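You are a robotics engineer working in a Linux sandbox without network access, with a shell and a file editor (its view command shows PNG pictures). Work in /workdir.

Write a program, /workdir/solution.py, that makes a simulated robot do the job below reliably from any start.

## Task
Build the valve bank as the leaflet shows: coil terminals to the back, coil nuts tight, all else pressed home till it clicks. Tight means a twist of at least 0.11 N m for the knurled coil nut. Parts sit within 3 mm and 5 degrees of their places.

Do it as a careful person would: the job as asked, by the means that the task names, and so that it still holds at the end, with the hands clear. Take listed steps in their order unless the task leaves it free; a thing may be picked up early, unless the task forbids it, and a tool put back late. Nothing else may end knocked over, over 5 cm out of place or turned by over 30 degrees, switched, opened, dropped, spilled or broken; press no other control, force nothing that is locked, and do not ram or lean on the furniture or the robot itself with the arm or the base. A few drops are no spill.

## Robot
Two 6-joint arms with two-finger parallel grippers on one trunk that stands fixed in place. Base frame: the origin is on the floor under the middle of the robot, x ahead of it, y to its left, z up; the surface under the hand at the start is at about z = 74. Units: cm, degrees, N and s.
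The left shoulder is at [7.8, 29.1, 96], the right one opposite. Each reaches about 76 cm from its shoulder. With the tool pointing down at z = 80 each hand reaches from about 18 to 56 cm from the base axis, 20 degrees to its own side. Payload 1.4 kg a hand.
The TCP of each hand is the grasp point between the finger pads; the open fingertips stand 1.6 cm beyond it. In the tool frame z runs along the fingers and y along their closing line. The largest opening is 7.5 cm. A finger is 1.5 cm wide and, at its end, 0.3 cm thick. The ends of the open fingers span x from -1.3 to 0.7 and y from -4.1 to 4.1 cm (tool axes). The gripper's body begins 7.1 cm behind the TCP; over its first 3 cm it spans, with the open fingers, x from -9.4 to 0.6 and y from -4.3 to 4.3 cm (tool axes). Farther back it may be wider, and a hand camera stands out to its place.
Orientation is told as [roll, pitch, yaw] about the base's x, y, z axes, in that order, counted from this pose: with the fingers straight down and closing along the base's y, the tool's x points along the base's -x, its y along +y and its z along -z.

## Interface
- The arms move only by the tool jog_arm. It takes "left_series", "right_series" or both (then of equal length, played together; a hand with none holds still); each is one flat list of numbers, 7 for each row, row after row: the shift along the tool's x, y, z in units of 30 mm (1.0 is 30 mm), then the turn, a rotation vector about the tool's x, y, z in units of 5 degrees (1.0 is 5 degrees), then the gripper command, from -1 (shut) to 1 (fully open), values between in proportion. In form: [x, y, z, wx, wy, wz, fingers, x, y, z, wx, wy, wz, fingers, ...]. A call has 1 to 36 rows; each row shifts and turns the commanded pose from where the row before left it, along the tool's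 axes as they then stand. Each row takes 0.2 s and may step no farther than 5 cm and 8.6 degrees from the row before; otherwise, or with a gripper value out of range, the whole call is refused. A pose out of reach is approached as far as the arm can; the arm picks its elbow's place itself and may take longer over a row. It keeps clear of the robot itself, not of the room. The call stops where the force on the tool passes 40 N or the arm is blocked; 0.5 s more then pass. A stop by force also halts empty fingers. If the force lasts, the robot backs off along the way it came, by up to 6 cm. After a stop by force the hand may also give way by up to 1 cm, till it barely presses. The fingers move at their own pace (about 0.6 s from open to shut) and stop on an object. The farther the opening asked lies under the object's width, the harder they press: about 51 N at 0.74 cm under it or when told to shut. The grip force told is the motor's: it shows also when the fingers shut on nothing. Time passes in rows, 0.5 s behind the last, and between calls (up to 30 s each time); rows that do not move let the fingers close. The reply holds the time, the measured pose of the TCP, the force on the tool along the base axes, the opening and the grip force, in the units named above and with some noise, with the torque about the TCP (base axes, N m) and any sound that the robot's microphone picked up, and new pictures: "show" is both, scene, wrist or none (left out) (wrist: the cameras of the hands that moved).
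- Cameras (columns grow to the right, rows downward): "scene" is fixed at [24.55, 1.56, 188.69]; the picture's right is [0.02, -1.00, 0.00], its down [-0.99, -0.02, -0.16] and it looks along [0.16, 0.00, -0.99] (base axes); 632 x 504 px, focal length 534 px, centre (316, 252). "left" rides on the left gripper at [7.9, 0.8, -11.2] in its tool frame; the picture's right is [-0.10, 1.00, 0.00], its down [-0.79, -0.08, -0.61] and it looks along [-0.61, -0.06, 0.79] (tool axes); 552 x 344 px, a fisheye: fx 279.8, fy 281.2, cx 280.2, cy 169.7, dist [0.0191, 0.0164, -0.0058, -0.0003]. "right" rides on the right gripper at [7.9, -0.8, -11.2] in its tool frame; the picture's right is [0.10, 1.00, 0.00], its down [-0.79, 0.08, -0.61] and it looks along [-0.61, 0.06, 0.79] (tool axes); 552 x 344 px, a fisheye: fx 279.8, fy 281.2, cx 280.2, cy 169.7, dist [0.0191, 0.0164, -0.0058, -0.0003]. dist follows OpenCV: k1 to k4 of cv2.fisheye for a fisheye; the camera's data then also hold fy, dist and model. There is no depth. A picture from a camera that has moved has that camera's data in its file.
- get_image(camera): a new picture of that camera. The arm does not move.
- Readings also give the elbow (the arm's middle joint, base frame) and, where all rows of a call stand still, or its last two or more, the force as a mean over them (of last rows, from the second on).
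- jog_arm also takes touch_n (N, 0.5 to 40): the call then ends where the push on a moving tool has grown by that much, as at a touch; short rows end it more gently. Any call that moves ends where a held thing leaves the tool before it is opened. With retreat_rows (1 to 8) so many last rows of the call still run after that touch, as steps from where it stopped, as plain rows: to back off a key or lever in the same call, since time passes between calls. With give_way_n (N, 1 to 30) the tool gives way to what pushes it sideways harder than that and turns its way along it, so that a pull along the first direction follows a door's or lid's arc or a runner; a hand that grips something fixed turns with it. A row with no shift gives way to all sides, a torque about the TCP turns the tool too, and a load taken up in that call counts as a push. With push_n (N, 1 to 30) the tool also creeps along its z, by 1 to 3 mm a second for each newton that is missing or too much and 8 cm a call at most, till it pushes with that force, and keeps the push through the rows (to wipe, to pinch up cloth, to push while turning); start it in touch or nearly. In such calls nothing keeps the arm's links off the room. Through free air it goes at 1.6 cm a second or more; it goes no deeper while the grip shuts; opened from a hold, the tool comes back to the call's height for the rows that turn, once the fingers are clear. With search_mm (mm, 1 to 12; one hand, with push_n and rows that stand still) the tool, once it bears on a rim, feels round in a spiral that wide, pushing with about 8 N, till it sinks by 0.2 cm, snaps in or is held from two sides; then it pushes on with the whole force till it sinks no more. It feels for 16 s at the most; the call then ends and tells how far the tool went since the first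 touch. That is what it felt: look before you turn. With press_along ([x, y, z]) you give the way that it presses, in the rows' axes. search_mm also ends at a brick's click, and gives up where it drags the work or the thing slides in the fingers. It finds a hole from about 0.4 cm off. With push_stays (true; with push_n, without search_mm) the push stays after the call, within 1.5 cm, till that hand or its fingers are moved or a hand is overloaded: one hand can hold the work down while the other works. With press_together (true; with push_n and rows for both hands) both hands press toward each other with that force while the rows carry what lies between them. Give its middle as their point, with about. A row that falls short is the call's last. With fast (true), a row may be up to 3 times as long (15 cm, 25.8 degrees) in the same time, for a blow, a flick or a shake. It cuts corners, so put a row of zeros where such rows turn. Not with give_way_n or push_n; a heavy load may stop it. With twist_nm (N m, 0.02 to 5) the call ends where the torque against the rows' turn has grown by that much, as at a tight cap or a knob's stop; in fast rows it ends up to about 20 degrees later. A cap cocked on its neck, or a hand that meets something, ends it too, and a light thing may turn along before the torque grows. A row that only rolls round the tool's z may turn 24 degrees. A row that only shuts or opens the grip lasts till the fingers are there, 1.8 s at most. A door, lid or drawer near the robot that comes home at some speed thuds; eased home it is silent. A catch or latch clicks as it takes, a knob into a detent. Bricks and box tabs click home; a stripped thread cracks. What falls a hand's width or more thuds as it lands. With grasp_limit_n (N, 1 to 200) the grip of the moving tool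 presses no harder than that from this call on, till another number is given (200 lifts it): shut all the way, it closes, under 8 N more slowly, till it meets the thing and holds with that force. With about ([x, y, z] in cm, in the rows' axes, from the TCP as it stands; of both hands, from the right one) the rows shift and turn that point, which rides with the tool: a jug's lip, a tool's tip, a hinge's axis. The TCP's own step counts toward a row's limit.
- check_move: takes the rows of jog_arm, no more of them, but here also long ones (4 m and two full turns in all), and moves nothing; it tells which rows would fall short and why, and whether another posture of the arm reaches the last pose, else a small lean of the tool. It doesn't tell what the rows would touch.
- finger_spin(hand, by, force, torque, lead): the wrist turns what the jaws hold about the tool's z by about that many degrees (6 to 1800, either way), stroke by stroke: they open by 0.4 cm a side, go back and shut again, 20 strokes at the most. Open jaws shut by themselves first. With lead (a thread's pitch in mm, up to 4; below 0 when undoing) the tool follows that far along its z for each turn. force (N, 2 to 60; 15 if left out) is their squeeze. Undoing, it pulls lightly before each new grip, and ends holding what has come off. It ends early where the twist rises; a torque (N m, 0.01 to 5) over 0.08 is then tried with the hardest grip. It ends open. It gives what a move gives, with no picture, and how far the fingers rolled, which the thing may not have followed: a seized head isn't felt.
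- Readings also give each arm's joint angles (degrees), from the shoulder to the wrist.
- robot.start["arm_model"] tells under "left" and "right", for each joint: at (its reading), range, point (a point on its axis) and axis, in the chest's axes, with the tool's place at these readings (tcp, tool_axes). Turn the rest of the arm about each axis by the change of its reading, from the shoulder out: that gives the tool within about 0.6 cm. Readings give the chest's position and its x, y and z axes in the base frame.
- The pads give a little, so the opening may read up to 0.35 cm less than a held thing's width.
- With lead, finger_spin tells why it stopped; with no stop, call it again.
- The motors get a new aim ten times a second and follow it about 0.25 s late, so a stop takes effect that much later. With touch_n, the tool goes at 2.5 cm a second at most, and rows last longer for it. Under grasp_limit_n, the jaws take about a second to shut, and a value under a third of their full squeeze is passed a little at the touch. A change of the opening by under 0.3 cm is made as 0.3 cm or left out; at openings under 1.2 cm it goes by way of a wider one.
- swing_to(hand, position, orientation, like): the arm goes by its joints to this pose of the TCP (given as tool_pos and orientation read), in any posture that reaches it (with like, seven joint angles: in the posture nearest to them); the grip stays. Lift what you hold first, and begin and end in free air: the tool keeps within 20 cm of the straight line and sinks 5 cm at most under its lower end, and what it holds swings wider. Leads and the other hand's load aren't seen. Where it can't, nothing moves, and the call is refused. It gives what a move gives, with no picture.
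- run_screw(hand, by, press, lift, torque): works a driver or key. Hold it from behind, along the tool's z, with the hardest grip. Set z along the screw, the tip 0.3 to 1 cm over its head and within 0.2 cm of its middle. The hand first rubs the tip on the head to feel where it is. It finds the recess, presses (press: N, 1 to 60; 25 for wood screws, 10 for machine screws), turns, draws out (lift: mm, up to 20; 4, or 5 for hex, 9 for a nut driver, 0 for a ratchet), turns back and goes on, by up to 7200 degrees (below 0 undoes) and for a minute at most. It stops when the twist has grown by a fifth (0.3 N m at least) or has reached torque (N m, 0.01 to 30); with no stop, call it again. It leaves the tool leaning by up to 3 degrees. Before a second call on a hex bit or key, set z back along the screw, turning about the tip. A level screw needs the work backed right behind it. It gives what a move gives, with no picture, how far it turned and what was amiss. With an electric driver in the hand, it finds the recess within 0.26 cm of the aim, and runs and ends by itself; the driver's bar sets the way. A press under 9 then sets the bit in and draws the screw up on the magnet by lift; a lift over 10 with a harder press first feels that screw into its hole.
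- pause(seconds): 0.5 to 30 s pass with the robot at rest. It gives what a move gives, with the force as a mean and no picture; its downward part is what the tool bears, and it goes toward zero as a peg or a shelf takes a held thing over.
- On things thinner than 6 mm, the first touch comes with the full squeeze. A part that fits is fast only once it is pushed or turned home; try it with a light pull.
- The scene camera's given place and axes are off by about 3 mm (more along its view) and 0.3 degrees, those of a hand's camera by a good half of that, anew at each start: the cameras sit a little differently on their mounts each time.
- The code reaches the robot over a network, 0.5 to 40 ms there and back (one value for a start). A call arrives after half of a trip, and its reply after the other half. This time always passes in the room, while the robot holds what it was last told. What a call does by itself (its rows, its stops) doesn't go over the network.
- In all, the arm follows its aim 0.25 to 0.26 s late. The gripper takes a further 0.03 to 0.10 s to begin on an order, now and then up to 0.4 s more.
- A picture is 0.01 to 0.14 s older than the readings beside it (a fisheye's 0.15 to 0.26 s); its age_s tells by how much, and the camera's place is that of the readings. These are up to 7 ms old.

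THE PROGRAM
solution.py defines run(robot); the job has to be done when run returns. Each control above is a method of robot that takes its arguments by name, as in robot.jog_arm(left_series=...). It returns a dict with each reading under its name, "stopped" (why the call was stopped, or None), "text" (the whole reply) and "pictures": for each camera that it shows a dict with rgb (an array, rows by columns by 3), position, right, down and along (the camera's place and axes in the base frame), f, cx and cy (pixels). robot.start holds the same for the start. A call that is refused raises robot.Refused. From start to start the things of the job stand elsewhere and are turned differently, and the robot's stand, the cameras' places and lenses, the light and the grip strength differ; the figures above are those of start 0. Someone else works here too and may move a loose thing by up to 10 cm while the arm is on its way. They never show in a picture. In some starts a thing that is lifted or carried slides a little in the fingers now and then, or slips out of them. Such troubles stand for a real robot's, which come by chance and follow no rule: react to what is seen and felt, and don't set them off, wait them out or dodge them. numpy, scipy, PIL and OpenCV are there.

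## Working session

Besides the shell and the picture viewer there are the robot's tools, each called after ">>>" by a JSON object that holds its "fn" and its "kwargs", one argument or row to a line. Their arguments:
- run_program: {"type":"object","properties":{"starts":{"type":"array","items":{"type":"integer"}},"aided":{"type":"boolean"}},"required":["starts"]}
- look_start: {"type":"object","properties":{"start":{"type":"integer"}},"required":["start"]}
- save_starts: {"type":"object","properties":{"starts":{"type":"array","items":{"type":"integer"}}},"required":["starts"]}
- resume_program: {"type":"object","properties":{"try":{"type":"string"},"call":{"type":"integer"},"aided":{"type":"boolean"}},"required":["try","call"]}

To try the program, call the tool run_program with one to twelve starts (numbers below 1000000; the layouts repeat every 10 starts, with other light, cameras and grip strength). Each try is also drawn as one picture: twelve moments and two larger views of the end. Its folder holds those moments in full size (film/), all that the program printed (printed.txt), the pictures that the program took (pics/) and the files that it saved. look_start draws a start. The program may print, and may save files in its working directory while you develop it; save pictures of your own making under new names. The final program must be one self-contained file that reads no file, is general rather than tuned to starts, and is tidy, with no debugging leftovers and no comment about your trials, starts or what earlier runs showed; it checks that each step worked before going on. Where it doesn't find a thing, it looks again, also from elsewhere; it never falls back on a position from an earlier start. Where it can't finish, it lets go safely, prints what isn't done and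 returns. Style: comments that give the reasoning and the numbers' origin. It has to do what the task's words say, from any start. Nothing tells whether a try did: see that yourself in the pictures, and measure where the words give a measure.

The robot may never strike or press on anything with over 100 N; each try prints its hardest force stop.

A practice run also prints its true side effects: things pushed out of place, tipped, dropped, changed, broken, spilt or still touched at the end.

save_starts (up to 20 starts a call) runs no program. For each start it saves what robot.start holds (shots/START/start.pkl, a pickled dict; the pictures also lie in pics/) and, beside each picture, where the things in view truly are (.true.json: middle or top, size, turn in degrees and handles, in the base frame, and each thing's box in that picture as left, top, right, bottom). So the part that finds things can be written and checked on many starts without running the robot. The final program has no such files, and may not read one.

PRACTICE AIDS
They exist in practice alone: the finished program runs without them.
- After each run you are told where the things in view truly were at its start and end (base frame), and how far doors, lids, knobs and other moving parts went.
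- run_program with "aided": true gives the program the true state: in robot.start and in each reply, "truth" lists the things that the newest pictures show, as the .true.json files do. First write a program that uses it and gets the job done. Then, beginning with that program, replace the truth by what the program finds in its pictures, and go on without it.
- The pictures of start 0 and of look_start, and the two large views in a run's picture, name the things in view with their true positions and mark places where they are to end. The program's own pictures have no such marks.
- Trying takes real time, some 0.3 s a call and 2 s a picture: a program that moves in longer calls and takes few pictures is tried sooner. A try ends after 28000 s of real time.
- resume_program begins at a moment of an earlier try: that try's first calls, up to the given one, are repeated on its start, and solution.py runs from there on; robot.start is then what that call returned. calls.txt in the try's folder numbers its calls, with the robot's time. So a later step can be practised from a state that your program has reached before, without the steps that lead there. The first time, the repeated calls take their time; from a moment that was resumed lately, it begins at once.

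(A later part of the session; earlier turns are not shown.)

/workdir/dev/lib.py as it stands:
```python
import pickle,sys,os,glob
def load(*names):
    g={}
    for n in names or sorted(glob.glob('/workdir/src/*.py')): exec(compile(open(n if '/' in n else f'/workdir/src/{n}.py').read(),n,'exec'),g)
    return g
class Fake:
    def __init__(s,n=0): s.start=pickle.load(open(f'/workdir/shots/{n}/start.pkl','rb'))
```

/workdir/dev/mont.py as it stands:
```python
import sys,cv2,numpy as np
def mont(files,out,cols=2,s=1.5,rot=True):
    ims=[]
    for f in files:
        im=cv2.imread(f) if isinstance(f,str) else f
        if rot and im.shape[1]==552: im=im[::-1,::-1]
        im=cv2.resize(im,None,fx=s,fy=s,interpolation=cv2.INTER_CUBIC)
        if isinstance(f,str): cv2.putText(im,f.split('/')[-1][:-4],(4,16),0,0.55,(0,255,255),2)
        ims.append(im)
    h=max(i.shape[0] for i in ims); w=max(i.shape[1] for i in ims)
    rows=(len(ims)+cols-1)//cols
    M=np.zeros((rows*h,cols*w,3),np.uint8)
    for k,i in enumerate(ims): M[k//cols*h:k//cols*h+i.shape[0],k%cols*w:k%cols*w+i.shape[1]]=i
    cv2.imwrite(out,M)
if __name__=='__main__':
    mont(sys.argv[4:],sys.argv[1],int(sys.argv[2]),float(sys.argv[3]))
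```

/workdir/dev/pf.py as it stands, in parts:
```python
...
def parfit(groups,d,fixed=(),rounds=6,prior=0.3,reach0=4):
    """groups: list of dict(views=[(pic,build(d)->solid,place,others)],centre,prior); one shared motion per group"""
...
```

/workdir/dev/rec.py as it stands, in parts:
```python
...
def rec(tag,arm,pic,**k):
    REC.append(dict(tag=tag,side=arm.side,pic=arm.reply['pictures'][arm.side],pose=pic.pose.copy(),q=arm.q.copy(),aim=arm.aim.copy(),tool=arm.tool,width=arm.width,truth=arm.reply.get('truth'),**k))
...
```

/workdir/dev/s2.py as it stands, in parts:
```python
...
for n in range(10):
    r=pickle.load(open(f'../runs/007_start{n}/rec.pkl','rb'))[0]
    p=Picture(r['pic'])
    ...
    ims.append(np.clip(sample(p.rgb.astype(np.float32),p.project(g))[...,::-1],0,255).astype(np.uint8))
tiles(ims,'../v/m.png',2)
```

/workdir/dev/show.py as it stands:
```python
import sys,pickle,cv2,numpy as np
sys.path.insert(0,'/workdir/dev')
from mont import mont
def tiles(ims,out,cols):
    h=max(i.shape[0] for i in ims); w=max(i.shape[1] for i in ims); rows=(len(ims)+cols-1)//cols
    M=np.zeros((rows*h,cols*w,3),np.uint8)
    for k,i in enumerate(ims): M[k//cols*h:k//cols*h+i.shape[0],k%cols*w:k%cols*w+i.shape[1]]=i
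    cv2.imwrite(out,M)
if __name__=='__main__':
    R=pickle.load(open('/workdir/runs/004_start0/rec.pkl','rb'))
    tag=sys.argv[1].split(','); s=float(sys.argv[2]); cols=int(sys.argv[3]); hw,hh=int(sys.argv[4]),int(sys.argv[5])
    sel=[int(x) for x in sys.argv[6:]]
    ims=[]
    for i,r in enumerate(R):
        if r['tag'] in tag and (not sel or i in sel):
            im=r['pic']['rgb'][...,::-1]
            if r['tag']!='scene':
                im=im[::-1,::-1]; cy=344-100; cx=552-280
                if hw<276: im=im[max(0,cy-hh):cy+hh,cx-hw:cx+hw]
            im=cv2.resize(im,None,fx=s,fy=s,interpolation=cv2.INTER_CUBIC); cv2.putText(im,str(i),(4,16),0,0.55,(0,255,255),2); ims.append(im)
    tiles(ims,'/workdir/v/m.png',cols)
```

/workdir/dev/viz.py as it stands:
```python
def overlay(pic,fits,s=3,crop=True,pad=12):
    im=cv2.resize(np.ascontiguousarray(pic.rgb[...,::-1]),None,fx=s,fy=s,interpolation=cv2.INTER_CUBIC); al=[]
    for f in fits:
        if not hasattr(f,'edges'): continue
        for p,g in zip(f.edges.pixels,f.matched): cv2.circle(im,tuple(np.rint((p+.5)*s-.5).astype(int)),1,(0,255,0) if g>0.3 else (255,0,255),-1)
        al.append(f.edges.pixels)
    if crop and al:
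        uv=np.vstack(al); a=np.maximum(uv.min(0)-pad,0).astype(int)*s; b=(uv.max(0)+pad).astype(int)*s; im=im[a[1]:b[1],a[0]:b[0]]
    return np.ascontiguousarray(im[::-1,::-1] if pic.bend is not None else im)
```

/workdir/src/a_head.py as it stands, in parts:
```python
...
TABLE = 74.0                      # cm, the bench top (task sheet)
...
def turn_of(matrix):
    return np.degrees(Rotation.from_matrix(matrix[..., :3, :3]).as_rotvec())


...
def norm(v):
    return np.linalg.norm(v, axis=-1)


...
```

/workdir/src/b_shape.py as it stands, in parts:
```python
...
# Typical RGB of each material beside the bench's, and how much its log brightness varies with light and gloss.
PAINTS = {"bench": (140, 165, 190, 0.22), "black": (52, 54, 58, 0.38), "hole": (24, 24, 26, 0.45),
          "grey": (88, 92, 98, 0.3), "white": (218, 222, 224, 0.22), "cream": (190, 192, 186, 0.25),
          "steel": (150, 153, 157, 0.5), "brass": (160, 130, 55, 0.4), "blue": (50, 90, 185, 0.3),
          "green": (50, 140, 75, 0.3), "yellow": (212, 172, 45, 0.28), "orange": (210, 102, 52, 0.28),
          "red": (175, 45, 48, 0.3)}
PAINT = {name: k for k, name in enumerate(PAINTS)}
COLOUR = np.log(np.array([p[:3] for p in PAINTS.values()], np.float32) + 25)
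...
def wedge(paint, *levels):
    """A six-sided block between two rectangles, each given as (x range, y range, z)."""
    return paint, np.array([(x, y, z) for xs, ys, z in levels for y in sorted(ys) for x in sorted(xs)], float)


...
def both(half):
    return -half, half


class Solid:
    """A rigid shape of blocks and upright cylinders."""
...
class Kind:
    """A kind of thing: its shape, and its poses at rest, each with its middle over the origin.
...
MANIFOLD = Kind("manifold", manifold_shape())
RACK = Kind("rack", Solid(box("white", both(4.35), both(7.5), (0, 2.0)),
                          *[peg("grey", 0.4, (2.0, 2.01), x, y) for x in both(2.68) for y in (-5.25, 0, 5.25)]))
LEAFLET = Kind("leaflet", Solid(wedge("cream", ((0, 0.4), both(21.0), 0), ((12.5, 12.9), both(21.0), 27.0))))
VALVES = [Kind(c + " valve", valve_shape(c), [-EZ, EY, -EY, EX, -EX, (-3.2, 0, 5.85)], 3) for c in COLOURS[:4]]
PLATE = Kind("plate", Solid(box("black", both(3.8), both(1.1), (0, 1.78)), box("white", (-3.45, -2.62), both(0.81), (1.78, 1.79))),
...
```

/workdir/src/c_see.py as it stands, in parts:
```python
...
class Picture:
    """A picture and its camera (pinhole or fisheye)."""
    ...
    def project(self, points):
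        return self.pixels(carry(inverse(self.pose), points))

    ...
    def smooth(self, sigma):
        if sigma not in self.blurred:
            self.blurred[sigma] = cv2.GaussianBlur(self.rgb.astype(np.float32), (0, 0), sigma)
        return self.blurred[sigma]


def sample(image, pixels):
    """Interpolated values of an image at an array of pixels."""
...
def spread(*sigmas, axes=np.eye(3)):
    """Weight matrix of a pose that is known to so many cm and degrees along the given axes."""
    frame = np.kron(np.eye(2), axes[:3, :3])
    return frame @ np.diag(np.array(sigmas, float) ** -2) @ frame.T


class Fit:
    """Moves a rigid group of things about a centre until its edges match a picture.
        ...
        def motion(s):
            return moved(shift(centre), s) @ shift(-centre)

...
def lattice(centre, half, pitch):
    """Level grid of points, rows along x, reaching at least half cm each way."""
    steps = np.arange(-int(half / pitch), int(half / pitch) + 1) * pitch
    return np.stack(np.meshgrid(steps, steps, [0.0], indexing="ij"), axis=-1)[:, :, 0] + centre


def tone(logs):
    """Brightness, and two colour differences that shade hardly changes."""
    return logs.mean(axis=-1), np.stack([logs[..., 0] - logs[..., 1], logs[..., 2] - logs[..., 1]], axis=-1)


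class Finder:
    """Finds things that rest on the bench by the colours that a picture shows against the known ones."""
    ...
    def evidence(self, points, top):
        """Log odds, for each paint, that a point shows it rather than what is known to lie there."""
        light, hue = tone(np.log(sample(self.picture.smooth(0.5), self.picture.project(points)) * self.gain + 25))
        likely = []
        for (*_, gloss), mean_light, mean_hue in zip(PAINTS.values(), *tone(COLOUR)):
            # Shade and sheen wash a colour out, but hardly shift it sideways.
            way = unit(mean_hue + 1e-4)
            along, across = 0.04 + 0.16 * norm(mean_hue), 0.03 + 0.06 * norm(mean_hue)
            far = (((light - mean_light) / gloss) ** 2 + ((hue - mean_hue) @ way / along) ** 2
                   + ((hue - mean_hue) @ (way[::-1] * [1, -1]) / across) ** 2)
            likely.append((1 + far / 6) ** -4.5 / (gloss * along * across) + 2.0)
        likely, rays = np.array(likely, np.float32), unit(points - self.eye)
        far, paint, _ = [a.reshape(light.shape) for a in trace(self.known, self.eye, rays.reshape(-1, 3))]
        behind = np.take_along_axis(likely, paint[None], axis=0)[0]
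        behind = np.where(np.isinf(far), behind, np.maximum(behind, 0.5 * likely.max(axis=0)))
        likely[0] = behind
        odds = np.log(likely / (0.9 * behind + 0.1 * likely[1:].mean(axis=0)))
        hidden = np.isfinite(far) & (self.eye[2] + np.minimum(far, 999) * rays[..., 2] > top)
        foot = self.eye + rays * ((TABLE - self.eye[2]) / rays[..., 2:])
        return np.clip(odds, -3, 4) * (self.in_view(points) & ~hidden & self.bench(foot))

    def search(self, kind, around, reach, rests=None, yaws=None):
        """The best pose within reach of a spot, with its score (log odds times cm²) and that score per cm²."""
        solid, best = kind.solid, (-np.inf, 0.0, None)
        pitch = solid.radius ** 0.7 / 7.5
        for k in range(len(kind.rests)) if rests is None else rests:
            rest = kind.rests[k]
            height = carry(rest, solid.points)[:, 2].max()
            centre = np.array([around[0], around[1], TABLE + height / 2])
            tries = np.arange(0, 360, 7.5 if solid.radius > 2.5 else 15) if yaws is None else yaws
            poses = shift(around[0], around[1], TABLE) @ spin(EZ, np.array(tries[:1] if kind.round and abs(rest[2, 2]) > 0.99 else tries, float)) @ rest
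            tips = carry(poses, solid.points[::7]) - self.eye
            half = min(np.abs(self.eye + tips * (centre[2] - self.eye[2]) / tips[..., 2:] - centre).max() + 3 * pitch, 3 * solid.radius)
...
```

View /workdir/v/m.png

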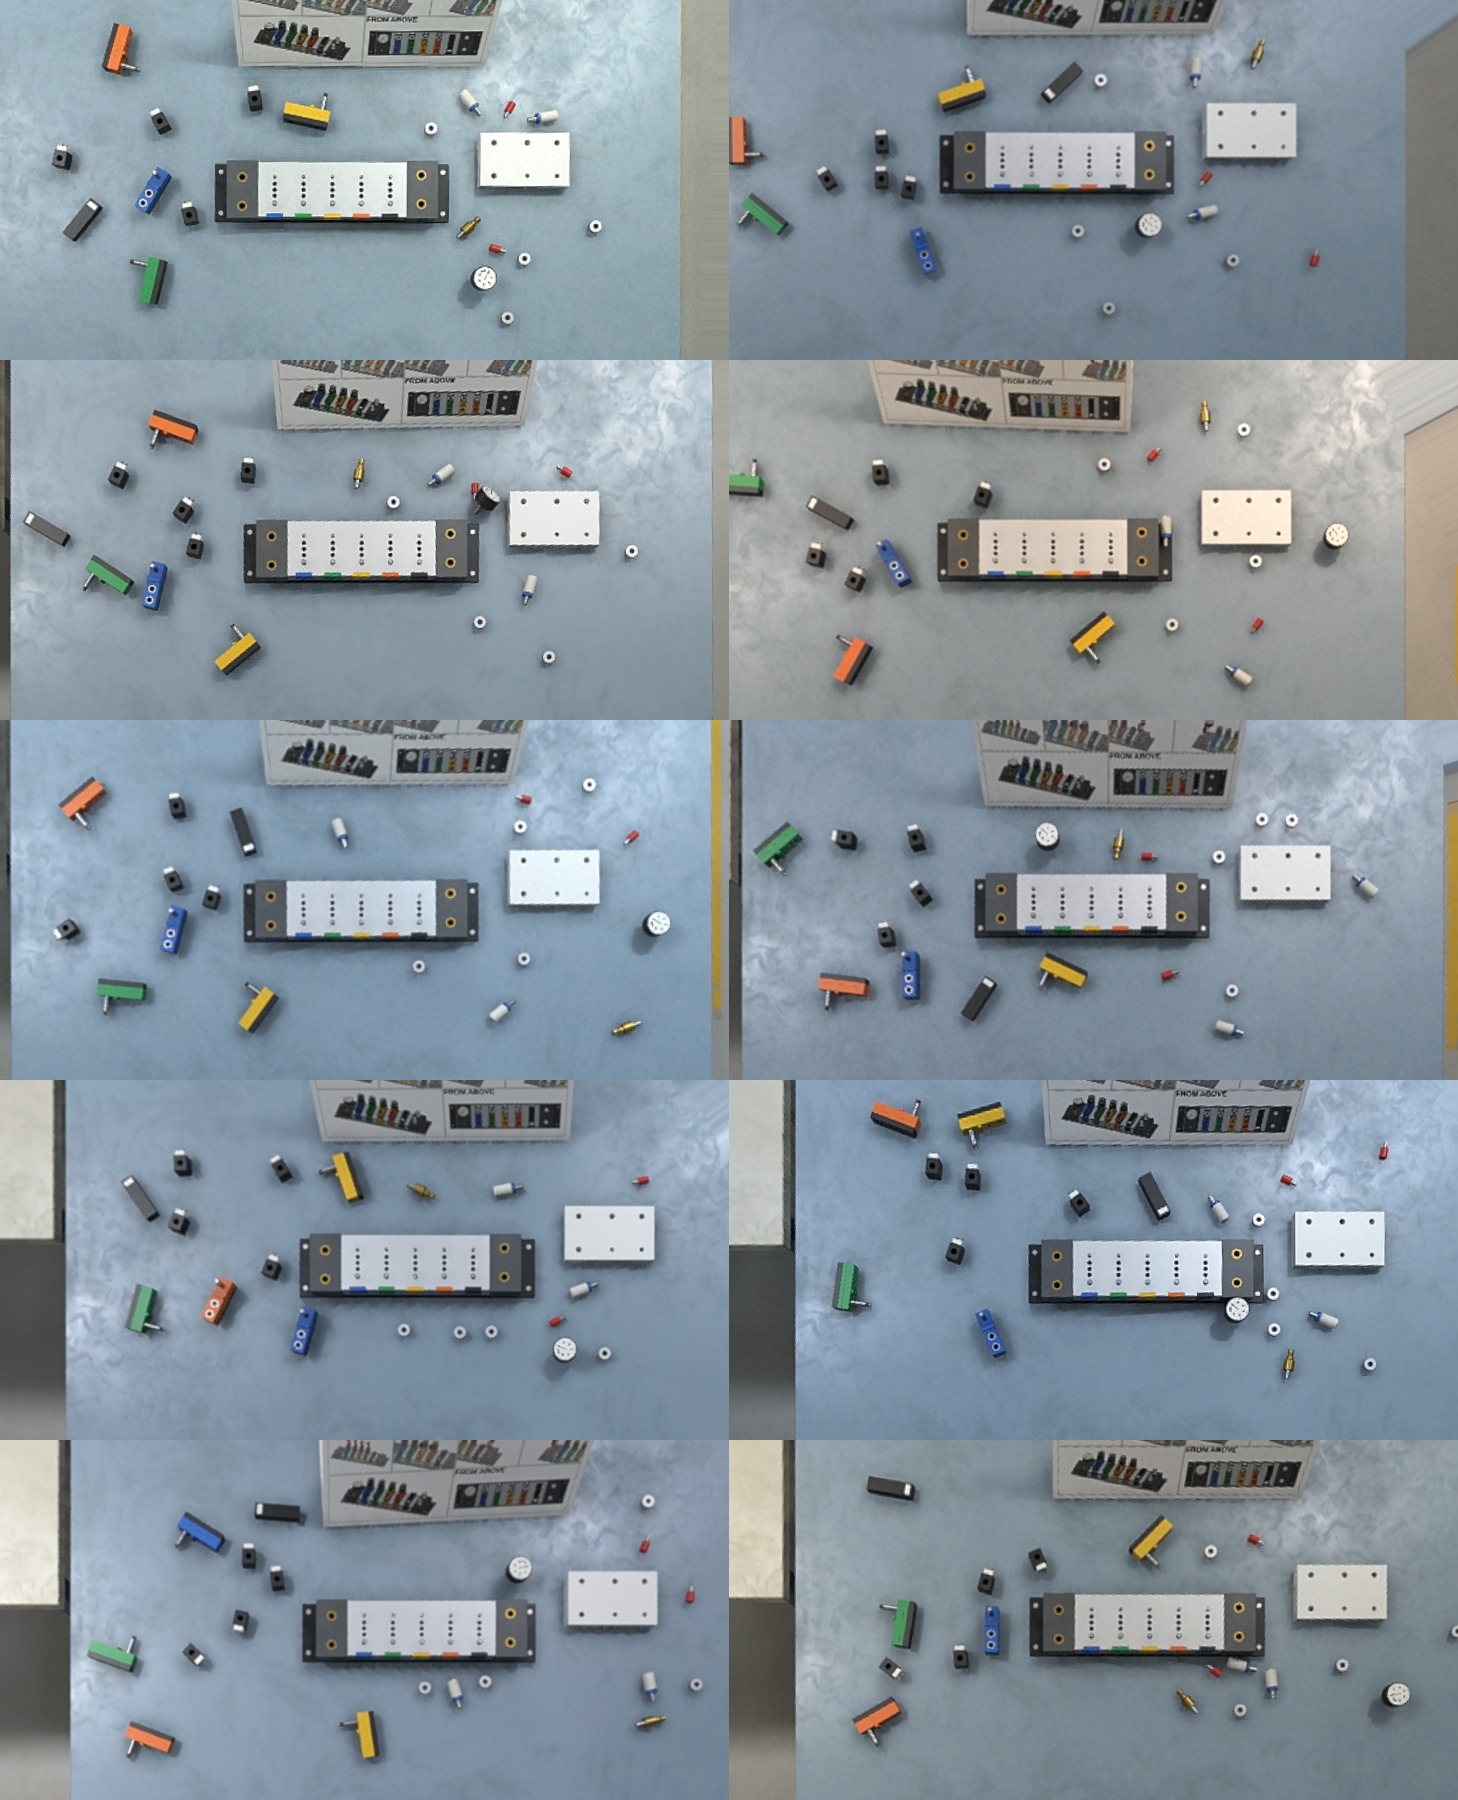

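```bash
cd /workdir; python3 - <<'E'
import re
s=open('src/b_shape.py').read()
s=s.replace('''"red": (175, 45, 48, 0.3)}''','''"red": (175, 45, 48, 0.3), "paper": (160, 160, 160, 0.3)}''')
s=s.replace('''LEAFLET = Kind("leaflet", Solid(wedge("cream", ((0, 0.4), both(21.0), 0), ((12.5, 12.9), both(21.0), 27.0))))''',
'''LEAFLET, FOOT = [Kind("leaflet", Solid(wedge("paper", ((0, 0.4), both(21.0), 0), ((0.46 * h, 0.46 * h + 0.4), both(21.0), h))))
                 for h in (27.0, 5.0)]''')
open('src/b_shape.py','w').write(s)
E
cat > dev/s3.py <<'E'
from lib import *
from show import tiles
import time
globals().update(load()); exec(open('viz.py').read()); exec(open('pf.py').read())
np.set_printoptions(precision=2,suppress=True,linewidth=200)
ims=[];G=[]
def b(d): return Solid(wedge("paper", ((0, 0.4), both(d['w']), d['z']), ((d['x'], d['x']+.4), both(d['w']), d['h'])))
for n in range(10):
    r=pickle.load(open(f'../runs/007_start{n}/rec.pkl','rb'))[0]
    p=Picture(r['pic']); t=time.time()
    F=Finder(p,[],lambda q:(np.abs(q[...,0]-54)<36)&(np.abs(q[...,1]+8)<52))
    sc,de,M=F.search(MANIFOLD,(50,-8),20,yaws=np.arange(-12,13,3))
    for k in range(2):
        f=Fit(p,[(MANIFOLD.solid,M)],[],M[:3,3],spread(1,1,.01,.01,.01,3),reach=8); M=f.motion@M
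    F.known=[(MANIFOLD.solid,M)]
    sr,dr,R=F.search(RACK,M[:2,3]+[5,-33],12)
    sl,dl,L=F.search(FOOT,M[:2,3]+[20,0],12,yaws=np.arange(-9,10,3))
    pts=lattice([M[0,3]+22,M[1,3],TABLE+0.1],32,0.3); ev=F.evidence(pts,90)
    if n<4: ims.append(np.uint8(np.clip(ev[PAINT['paper']][::-1,::-1,None].repeat(3,2)*35+110,0,255))); ims.append(sample(p.rgb,p.project(pts))[::-1,::-1,::-1])
    print(n,round(de,2),round(f.share,2),M[:3,3],turn_of(M)[2].round(1),'rack',round(dr,2),(R-M)[:2,3],turn_of(R)[2].round(),'leaf',round(dl,2),(L-M)[:2,3],turn_of(L)[2].round(),round(time.time()-t,1))
tiles(ims,'../v/m.png',4)
E
cd dev; python3 s3.py
```

```text
0 1.29 0.92 [48.11 -2.45 74.  ] -0.2 rack 2.09 [  5.61 -32.39] 0.0 leaf 0.11 [29.97 -6.72] -3.0 0.4
1 1.3 0.91 [53.01 -1.8  74.  ] -0.1 rack 2.48 [  5.61 -32.39] 0.0 leaf 0.59 [29.99 -5.87] 9.0 0.3
2 0.89 0.93 [48.12 -7.43 74.  ] 0.1 rack 1.28 [  5.61 -32.39] 0.0 leaf -0.69 [29.97 -7.86] -3.0 0.3
3 0.7 0.91 [48.34 -1.4  74.  ] 0.0 rack 1.01 [  5.61 -32.39] 0.0 leaf -1.09 [23.18 10.26] -3.0 0.3
4 1.29 0.92 [48.25 -7.39 74.  ] 0.2 rack 2.68 [  5.61 -32.39] 0.0 leaf 0.95 [31.11 -6.79] 0.0 0.3
5 1.06 0.93 [48.97 -7.73 74.  ] -0.1 rack 1.88 [  5.61 -33.  ] 0.0 leaf 0.09 [27.71 -3.33] -3.0 0.3
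6 1.11 0.92 [ 49.   -16.97  74.  ] -0.1 rack 2.23 [  5.61 -32.39] 0.0 leaf 0.32 [29.97 -4.6 ] 3.0 0.3
7 1.34 0.91 [ 48.05 -16.92  74.  ] 0.0 rack 2.44 [  5.61 -32.39] 0.0 leaf 0.09 [29.97 -5.73] 3.0 0.4
8 0.6 0.89 [ 48.17 -17.26  74.  ] -0.0 rack 1.45 [  5.61 -32.39] 0.0 leaf -0.2 [28.84 -6.86] 3.0 0.3
9 1.1 0.88 [ 49.2  -17.15  74.  ] -0.1 rack 1.88 [  5.61 -32.39] 0.0 leaf 0.01 [29.97 -8.  ] 3.0 0.3
```

View /workdir/v/m.png

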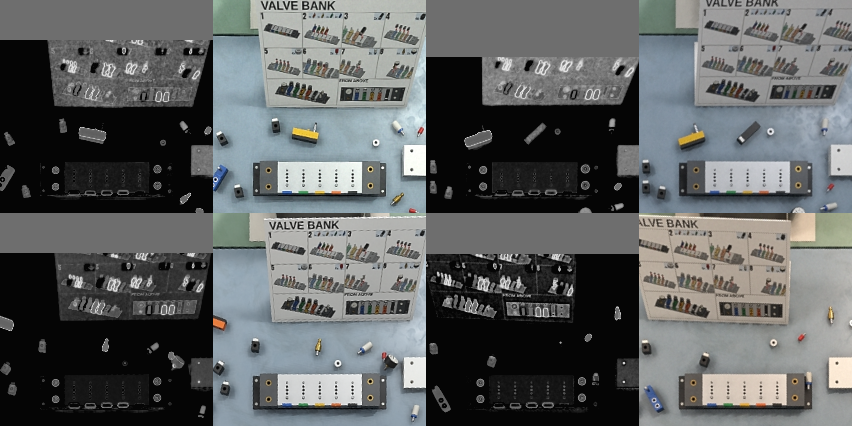

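```bash
cd /workdir/dev; cat > s4.py <<'E'
from lib import *
globals().update(load())
np.set_printoptions(precision=2,suppress=True,linewidth=200)
for n in range(10):
    r=pickle.load(open(f'../runs/007_start{n}/rec.pkl','rb'))[0]
    p=Picture(r['pic'])
    F=Finder(p,[],lambda q:(np.abs(q[...,0]-54)<36)&(np.abs(q[...,1]+8)<52))
    sc,de,M=F.search(MANIFOLD,(50,-8),20,yaws=np.arange(-12,13,3))
    def med(P): return np.median(sample(p.smooth(1),p.project(P.reshape(-1,3))),0)
    c=M[:3,3]
    deck=med(lattice(c+[0,0,3.4],4,.3)); rack=med(lattice(c+[5.6,-32.5,2],3,.3)); paper=np.percentile(sample(p.smooth(1),p.project(lattice(c+[30,0,0],5,.3).reshape(-1,3))),70,axis=0)
    b=[med(lattice([x,y+c[1],74],7,.5)) for x,y in ((30,0),(50,35),(75,35),(35,-40),(75,-40))]
    T=lambda v:np.r_[tone(np.log(v+25))[0],tone(np.log(v+25))[1]]
    print(n,'deck',deck.round(),'rack',T(rack)-T(deck),'paper',T(paper)-T(deck),'bench',*[T(x)-T(deck) for x in b])
print(T(np.array(PAINTS['bench'][:3]))-T(np.array(PAINTS['white'][:3])))
E
python3 s4.py
```

```text
0 deck [218. 226. 222.] rack [ 0.11  0.02 -0.01] paper [-0.22  0.01 -0.01] bench [-0.28 -0.09  0.07] [-0.26 -0.08  0.07] [-0.26 -0.07  0.06] [-0.28 -0.09  0.06] [-0.09 -0.06  0.04]
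1 deck [191. 193. 198.] rack [ 0.06  0.01 -0.02] paper [-0.26  0.01 -0.02] bench [-0.34 -0.09  0.07] [-0.29 -0.08  0.06] [-0.25 -0.08  0.06] [-0.37 -0.1   0.06] [-0.2  -0.07  0.05]
2 deck [211. 212. 212.] rack [ 0.09  0.   -0.01] paper [-0.25  0.   -0.01] bench [-0.31 -0.09  0.07] [-0.29 -0.08  0.05] [-0.22 -0.08  0.05] [-0.29 -0.08  0.06] [-0.09 -0.06  0.04]
3 deck [216. 201. 187.] rack [ 0.14 -0.   -0.02] paper [-0.21 -0.   -0.01] bench [-0.29 -0.1   0.07] [-0.27 -0.07  0.06] [-0.21 -0.09  0.05] [-0.23 -0.08  0.06] [-0.06 -0.06  0.05]
4 deck [193. 204. 215.] rack [ 0.15  0.   -0.02] paper [-0.19  0.02 -0.03] bench [-0.28 -0.1   0.07] [-0.19 -0.07  0.05] [-0.19 -0.09  0.05] [-0.25 -0.1   0.06] [-0.08 -0.07  0.05]
5 deck [193. 194. 200.] rack [ 0.14  0.01 -0.01] paper [-0.26  0.   -0.02] bench [-0.31 -0.1   0.06] [-0.25 -0.08  0.06] [-0.25 -0.1   0.06] [-0.26 -0.08  0.06] [-0.09 -0.06  0.05]
6 deck [186. 193. 203.] rack [ 0.11  0.01 -0.02] paper [-0.21  0.01 -0.03] bench [-0.29 -0.1   0.07] [-0.18 -0.06  0.05] [-0.21 -0.08  0.05] [-0.27 -0.09  0.06] [-0.16 -0.07  0.06]
7 deck [197. 207. 221.] rack [ 0.09  0.01 -0.02] paper [-0.29  0.01 -0.03] bench [-0.34 -0.1   0.06] [-0.3  -0.09  0.06] [-0.33 -0.09  0.05] [-0.32 -0.09  0.06] [-0.12 -0.06  0.05]
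8 deck [193. 196. 206.] rack [ 0.05  0.   -0.02] paper [-0.26  0.01 -0.03] bench [-0.28 -0.1   0.06] [-0.2  -0.08  0.04] [-0.24 -0.09  0.05] [-0.35 -0.1   0.06] [-0.25 -0.07  0.05]
9 deck [185. 185. 183.] rack [ 0.07  0.01 -0.02] paper [-0.23  0.01 -0.02] bench [-0.3  -0.1   0.07] [-0.25 -0.09  0.05] [-0.22 -0.09  0.06] [-0.36 -0.09  0.07] [-0.18 -0.06  0.05]
[-0.27 -0.12  0.12]
```

```bash
cd /workdir; python3 - <<'E'
s=open('src/b_shape.py').read()
a=s.index('PAINTS = {'); b=s.index('PAINT = {name')
s=s[:a]+'''PAINTS = {"bench": (149, 165, 177, 0.2), "black": (55, 55, 55, 0.38), "hole": (24, 24, 24, 0.45),
          "grey": (92, 92, 93, 0.3), "white": (225, 225, 224, 0.22), "cream": (200, 194, 178, 0.25),
          "steel": (160, 160, 160, 0.5), "brass": (170, 130, 52, 0.4), "blue": (53, 90, 173, 0.3),
          "green": (53, 140, 70, 0.3), "yellow": (222, 172, 42, 0.28), "orange": (220, 102, 49, 0.28),
          "red": (185, 45, 45, 0.3), "paper": (172, 171, 168, 0.15)}
'''+s[b:]
open('src/b_shape.py','w').write(s)
s=open('src/c_see.py').read()
s=s.replace("0.04 + 0.16 * norm(mean_hue), 0.03 + 0.06 * norm(mean_hue)","0.025 + 0.17 * norm(mean_hue), 0.022 + 0.07 * norm(mean_hue)")
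open('src/c_see.py','w').write(s)
E
cd dev; python3 s3.py
```

```text
0 2.81 0.92 [48.11 -2.45 74.  ] -0.2 rack 3.84 [  5.61 -32.39] 0.0 leaf 2.15 [27.71 -4.53] 0.0 0.4
1 2.9 0.91 [53.01 -1.8  74.  ] -0.1 rack 3.89 [  5.61 -32.39] 0.0 leaf 2.2 [28.84 -5.66] 0.0 0.3
2 2.49 0.93 [48.12 -7.43 74.  ] 0.1 rack 3.66 [  5.61 -32.39] 0.0 leaf 1.73 [26.58 -6.79] 0.0 0.3
3 2.31 0.91 [48.34 -1.4  74.  ] 0.0 rack 3.25 [  5.61 -32.39] 0.0 leaf 1.59 [29.97  7.93] 0.0 0.3
4 2.62 0.92 [48.25 -7.39 74.  ] 0.2 rack 3.83 [  5.61 -32.39] 0.0 leaf 1.97 [28.84 -4.53] 0.0 0.3
5 2.37 0.93 [48.97 -7.73 74.  ] -0.1 rack 3.89 [  5.61 -33.  ] 0.0 leaf 2.25 [29.98 -4.39] -6.0 0.3
6 2.33 0.92 [ 49.   -16.97  74.  ] -0.1 rack 3.9 [  5.61 -32.39] 0.0 leaf 1.89 [28.84 -3.4 ] 0.0 0.3
7 2.81 0.92 [ 48.05 -16.92  74.  ] 0.0 rack 3.75 [  5.61 -32.39] 0.0 leaf 2.07 [28.84 -3.4 ] 0.0 0.4
8 2.11 0.89 [ 48.17 -17.26  74.  ] -0.0 rack 3.54 [  5.61 -32.39] 0.0 leaf 1.95 [29.97 -4.53] 0.0 0.3
9 2.74 0.88 [ 49.2  -17.15  74.  ] -0.1 rack 3.81 [  5.61 -32.39] 0.0 leaf 1.8 [28.84 -5.66] 0.0 0.3
```

View /workdir/v/m.png

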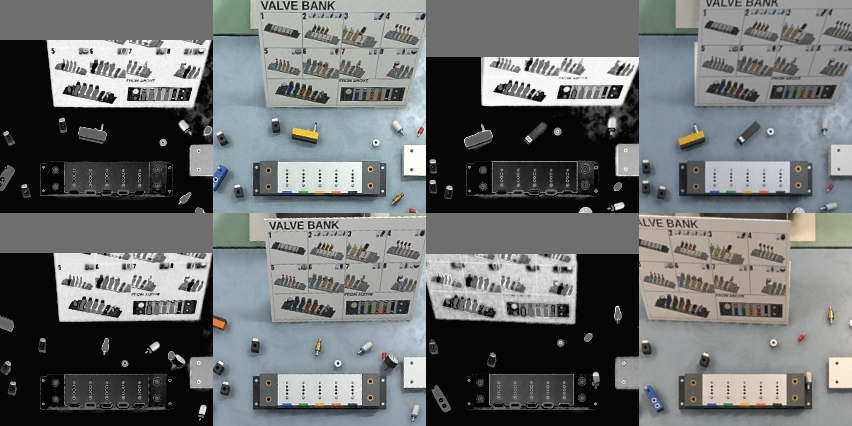

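```bash
cd /workdir; python3 - <<'E'
s=open('src/b_shape.py').read()
a=s.index('LEAFLET, FOOT ='); b=s.index('VALVES =')
s=s[:a]+'''LEAFLET = Kind("leaflet", Solid(wedge("paper", ((0, 0.4), both(21.0), 0), ((12.5, 12.9), both(21.0), 27.0))))
'''+s[b:]
open('src/b_shape.py','w').write(s)
s=open('dev/s3.py').read()
a=s.index("    sl,dl,L="); b=s.index("    print(n,")
s=s[:a]+'''    sl,dl,L=F.search(LEAFLET,M[:2,3]+[26,0],14,yaws=np.arange(-9,10,3))
    g=Fit(p,[(LEAFLET.solid,L)],[],L[:3,3],spread(2,2,.01,.01,.01,3),reach=10); L=g.motion@L; print(g.share.round(2),end=' ')
    G.append(dict(views=[(p,b,L,[])],centre=L[:3,3],prior=spread(2,2,.01,.01,.01,3)))
    if n<4: ims.append(overlay(p,[g],2,crop=True))
'''+s[b:]+"parfit(G,dict(w=21,z=0,x=12.5,h=27),rounds=12,prior=3,reach0=8)\n"
open('dev/s3.py','w').write(s.replace("png',4","png',2"))
E
cd dev; python3 s3.py | tail -n 24 | awk 'NR<=11||NR>20'
```

```text
0.25 0 2.81 0.92 [48.11 -2.45 74.  ] -0.2 rack 3.84 [  5.61 -32.39] 0.0 leaf 1.62 [23.24 -5.01] -1.0 0.4
0.49 1 2.9 0.91 [53.01 -1.8  74.  ] -0.1 rack 3.89 [  5.61 -32.39] 0.0 leaf 1.12 [24.15 -5.31] 0.0 0.3
0.54 2 2.49 0.93 [48.12 -7.43 74.  ] 0.1 rack 3.66 [  5.61 -32.39] 0.0 leaf 1.42 [23.47 -6.66] 1.0 0.3
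0.52 3 2.31 0.91 [48.34 -1.4  74.  ] 0.0 rack 3.25 [  5.61 -32.39] 0.0 leaf 1.04 [23.    7.77] -1.0 0.3
0.54 4 2.62 0.92 [48.25 -7.39 74.  ] 0.2 rack 3.83 [  5.61 -32.39] 0.0 leaf 1.87 [23.81 -4.84] 0.0 0.3
0.48 5 2.37 0.93 [48.97 -7.73 74.  ] -0.1 rack 3.89 [  5.61 -33.  ] 0.0 leaf 1.51 [19.22 -2.79] -0.0 0.3
0.6 6 2.33 0.92 [ 49.   -16.97  74.  ] -0.1 rack 3.9 [  5.61 -32.39] 0.0 leaf 1.49 [23.73 -4.92] 0.0 0.4
0.44 7 2.81 0.92 [ 48.05 -16.92  74.  ] 0.0 rack 3.75 [  5.61 -32.39] 0.0 leaf 1.33 [23.89 -3.92] 0.0 0.3
0.53 8 2.11 0.89 [ 48.17 -17.26  74.  ] -0.0 rack 3.54 [  5.61 -32.39] 0.0 leaf 1.36 [21.   -4.32] 4.0 0.3
0.58 9 2.74 0.88 [ 49.2  -17.15  74.  ] -0.1 rack 3.81 [  5.61 -32.39] 0.0 leaf 1.46 [23.89 -4.98] 0.0 0.3
8.0 0.463 1.685
2 0.559 0.34
2 0.56 0.231
w=20.830(±0.13), z=0.207(±0.83), x=13.448(±0.29), h=25.557(±0.66)
```

View /workdir/v/m.png

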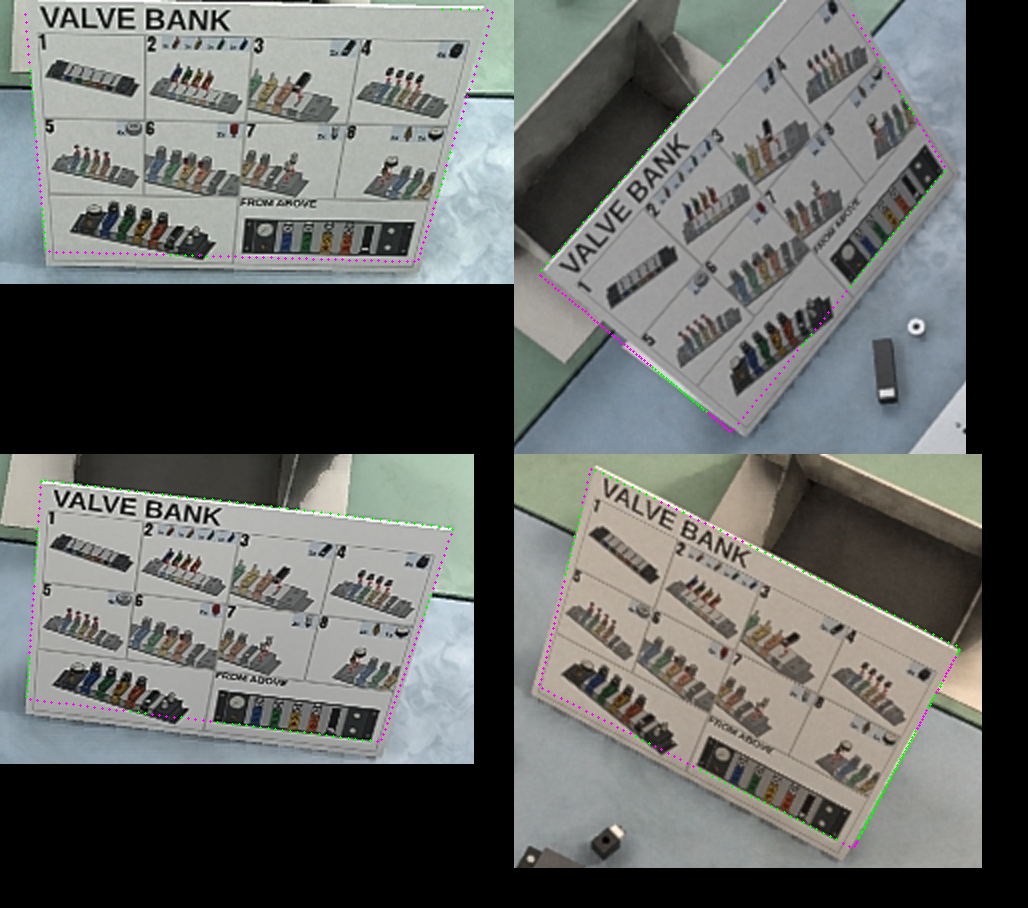

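```bash
cd /workdir; python3 - <<'E'
s=open('src/c_see.py').read()
s=s.replace("pitch = solid.radius ** 0.7 / 7.5","pitch = min(solid.radius ** 0.7 / 7.5, 0.5)")
open('src/c_see.py','w').write(s)
s=open('src/b_shape.py').read()
s=s.replace("((0, 0.4), both(21.0), 0), ((12.5, 12.9), both(21.0), 27.0)","((0, 0.4), both(21.0), 0), ((17.0, 17.4), both(21.0), 24.3)")
open('src/b_shape.py','w').write(s)
s=open('dev/s3.py').read()
s=s.replace("g=Fit(p,[(LEAFLET.solid,L)],[],L[:3,3],spread(2,2,.01,.01,.01,3),reach=10); L=g.motion@L;","g=Fit(p,[(LEAFLET.solid,L)],[],L[:3,3],spread(.01,.01,.01,.01,.01,.01),reach=4); L=g.motion@L;").replace("x=12.5,h=27),rounds=12,prior=3,reach0=8","x=17,h=24.3),rounds=8,prior=3,reach0=5").replace("prior=spread(2,2,.01,.01,.01,3)))","prior=spread(.4,.4,.01,.01,.01,1.5)))")
open('dev/s3.py','w').write(s)
E
cd dev; python3 s3.py | tail -n 24 | awk 'NR<=11||NR>17'
```

```text
0.45 0 2.76 0.92 [48.11 -2.45 74.  ] -0.2 rack 3.64 [  5.5 -32.5] 0.0 leaf 1.38 [21.3 -5. ] 0.0 0.9
0.24 1 2.88 0.91 [53.01 -1.8  74.  ] -0.1 rack 3.65 [  5.5 -32.5] 0.0 leaf 1.02 [21.8 -5.5] 0.0 0.6
0.31 2 2.47 0.93 [48.12 -7.43 74.  ] 0.1 rack 3.44 [  5.5 -32.5] 0.0 leaf 1.29 [21.3 -6.5] -0.0 0.7
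0.36 3 2.3 0.91 [48.34 -1.4  74.  ] 0.0 rack 3.06 [  5.5 -32.5] 0.0 leaf 0.99 [21.31  7.96] -3.0 0.5
0.41 4 2.78 0.92 [48.25 -7.39 74.  ] 0.2 rack 3.74 [  6.  -32.5] 0.0 leaf 1.54 [21.3 -5. ] 0.0 0.5
0.23 5 2.38 0.93 [48.97 -7.73 74.  ] -0.1 rack 3.69 [  6. -33.] 0.0 leaf 1.43 [17.3 -3. ] 0.0 0.6
0.26 6 2.59 0.92 [ 49.   -16.97  74.  ] -0.1 rack 3.62 [  5.5 -32.5] 0.0 leaf 1.44 [21.3 -4.5] 0.0 0.6
0.43 7 2.64 0.92 [ 48.05 -16.92  74.  ] 0.0 rack 3.54 [  6.  -32.5] 0.0 leaf 1.32 [21.3 -4. ] -0.0 0.5
0.44 8 1.91 0.89 [ 48.17 -17.26  74.  ] -0.0 rack 3.23 [  5.5 -32.5] 0.0 leaf 1.32 [19.31 -4.46] 3.0 0.6
0.31 9 2.79 0.88 [ 49.2  -17.15  74.  ] -0.1 rack 3.63 [  5.5 -33. ] 0.0 leaf 1.3 [21.8 -5. ] -0.0 0.7
5.0 0.283 0.796
2 0.618 0.024
w=20.692(±0.06), z=0.725(±0.28), x=15.127(±0.25), h=26.244(±0.38)
```

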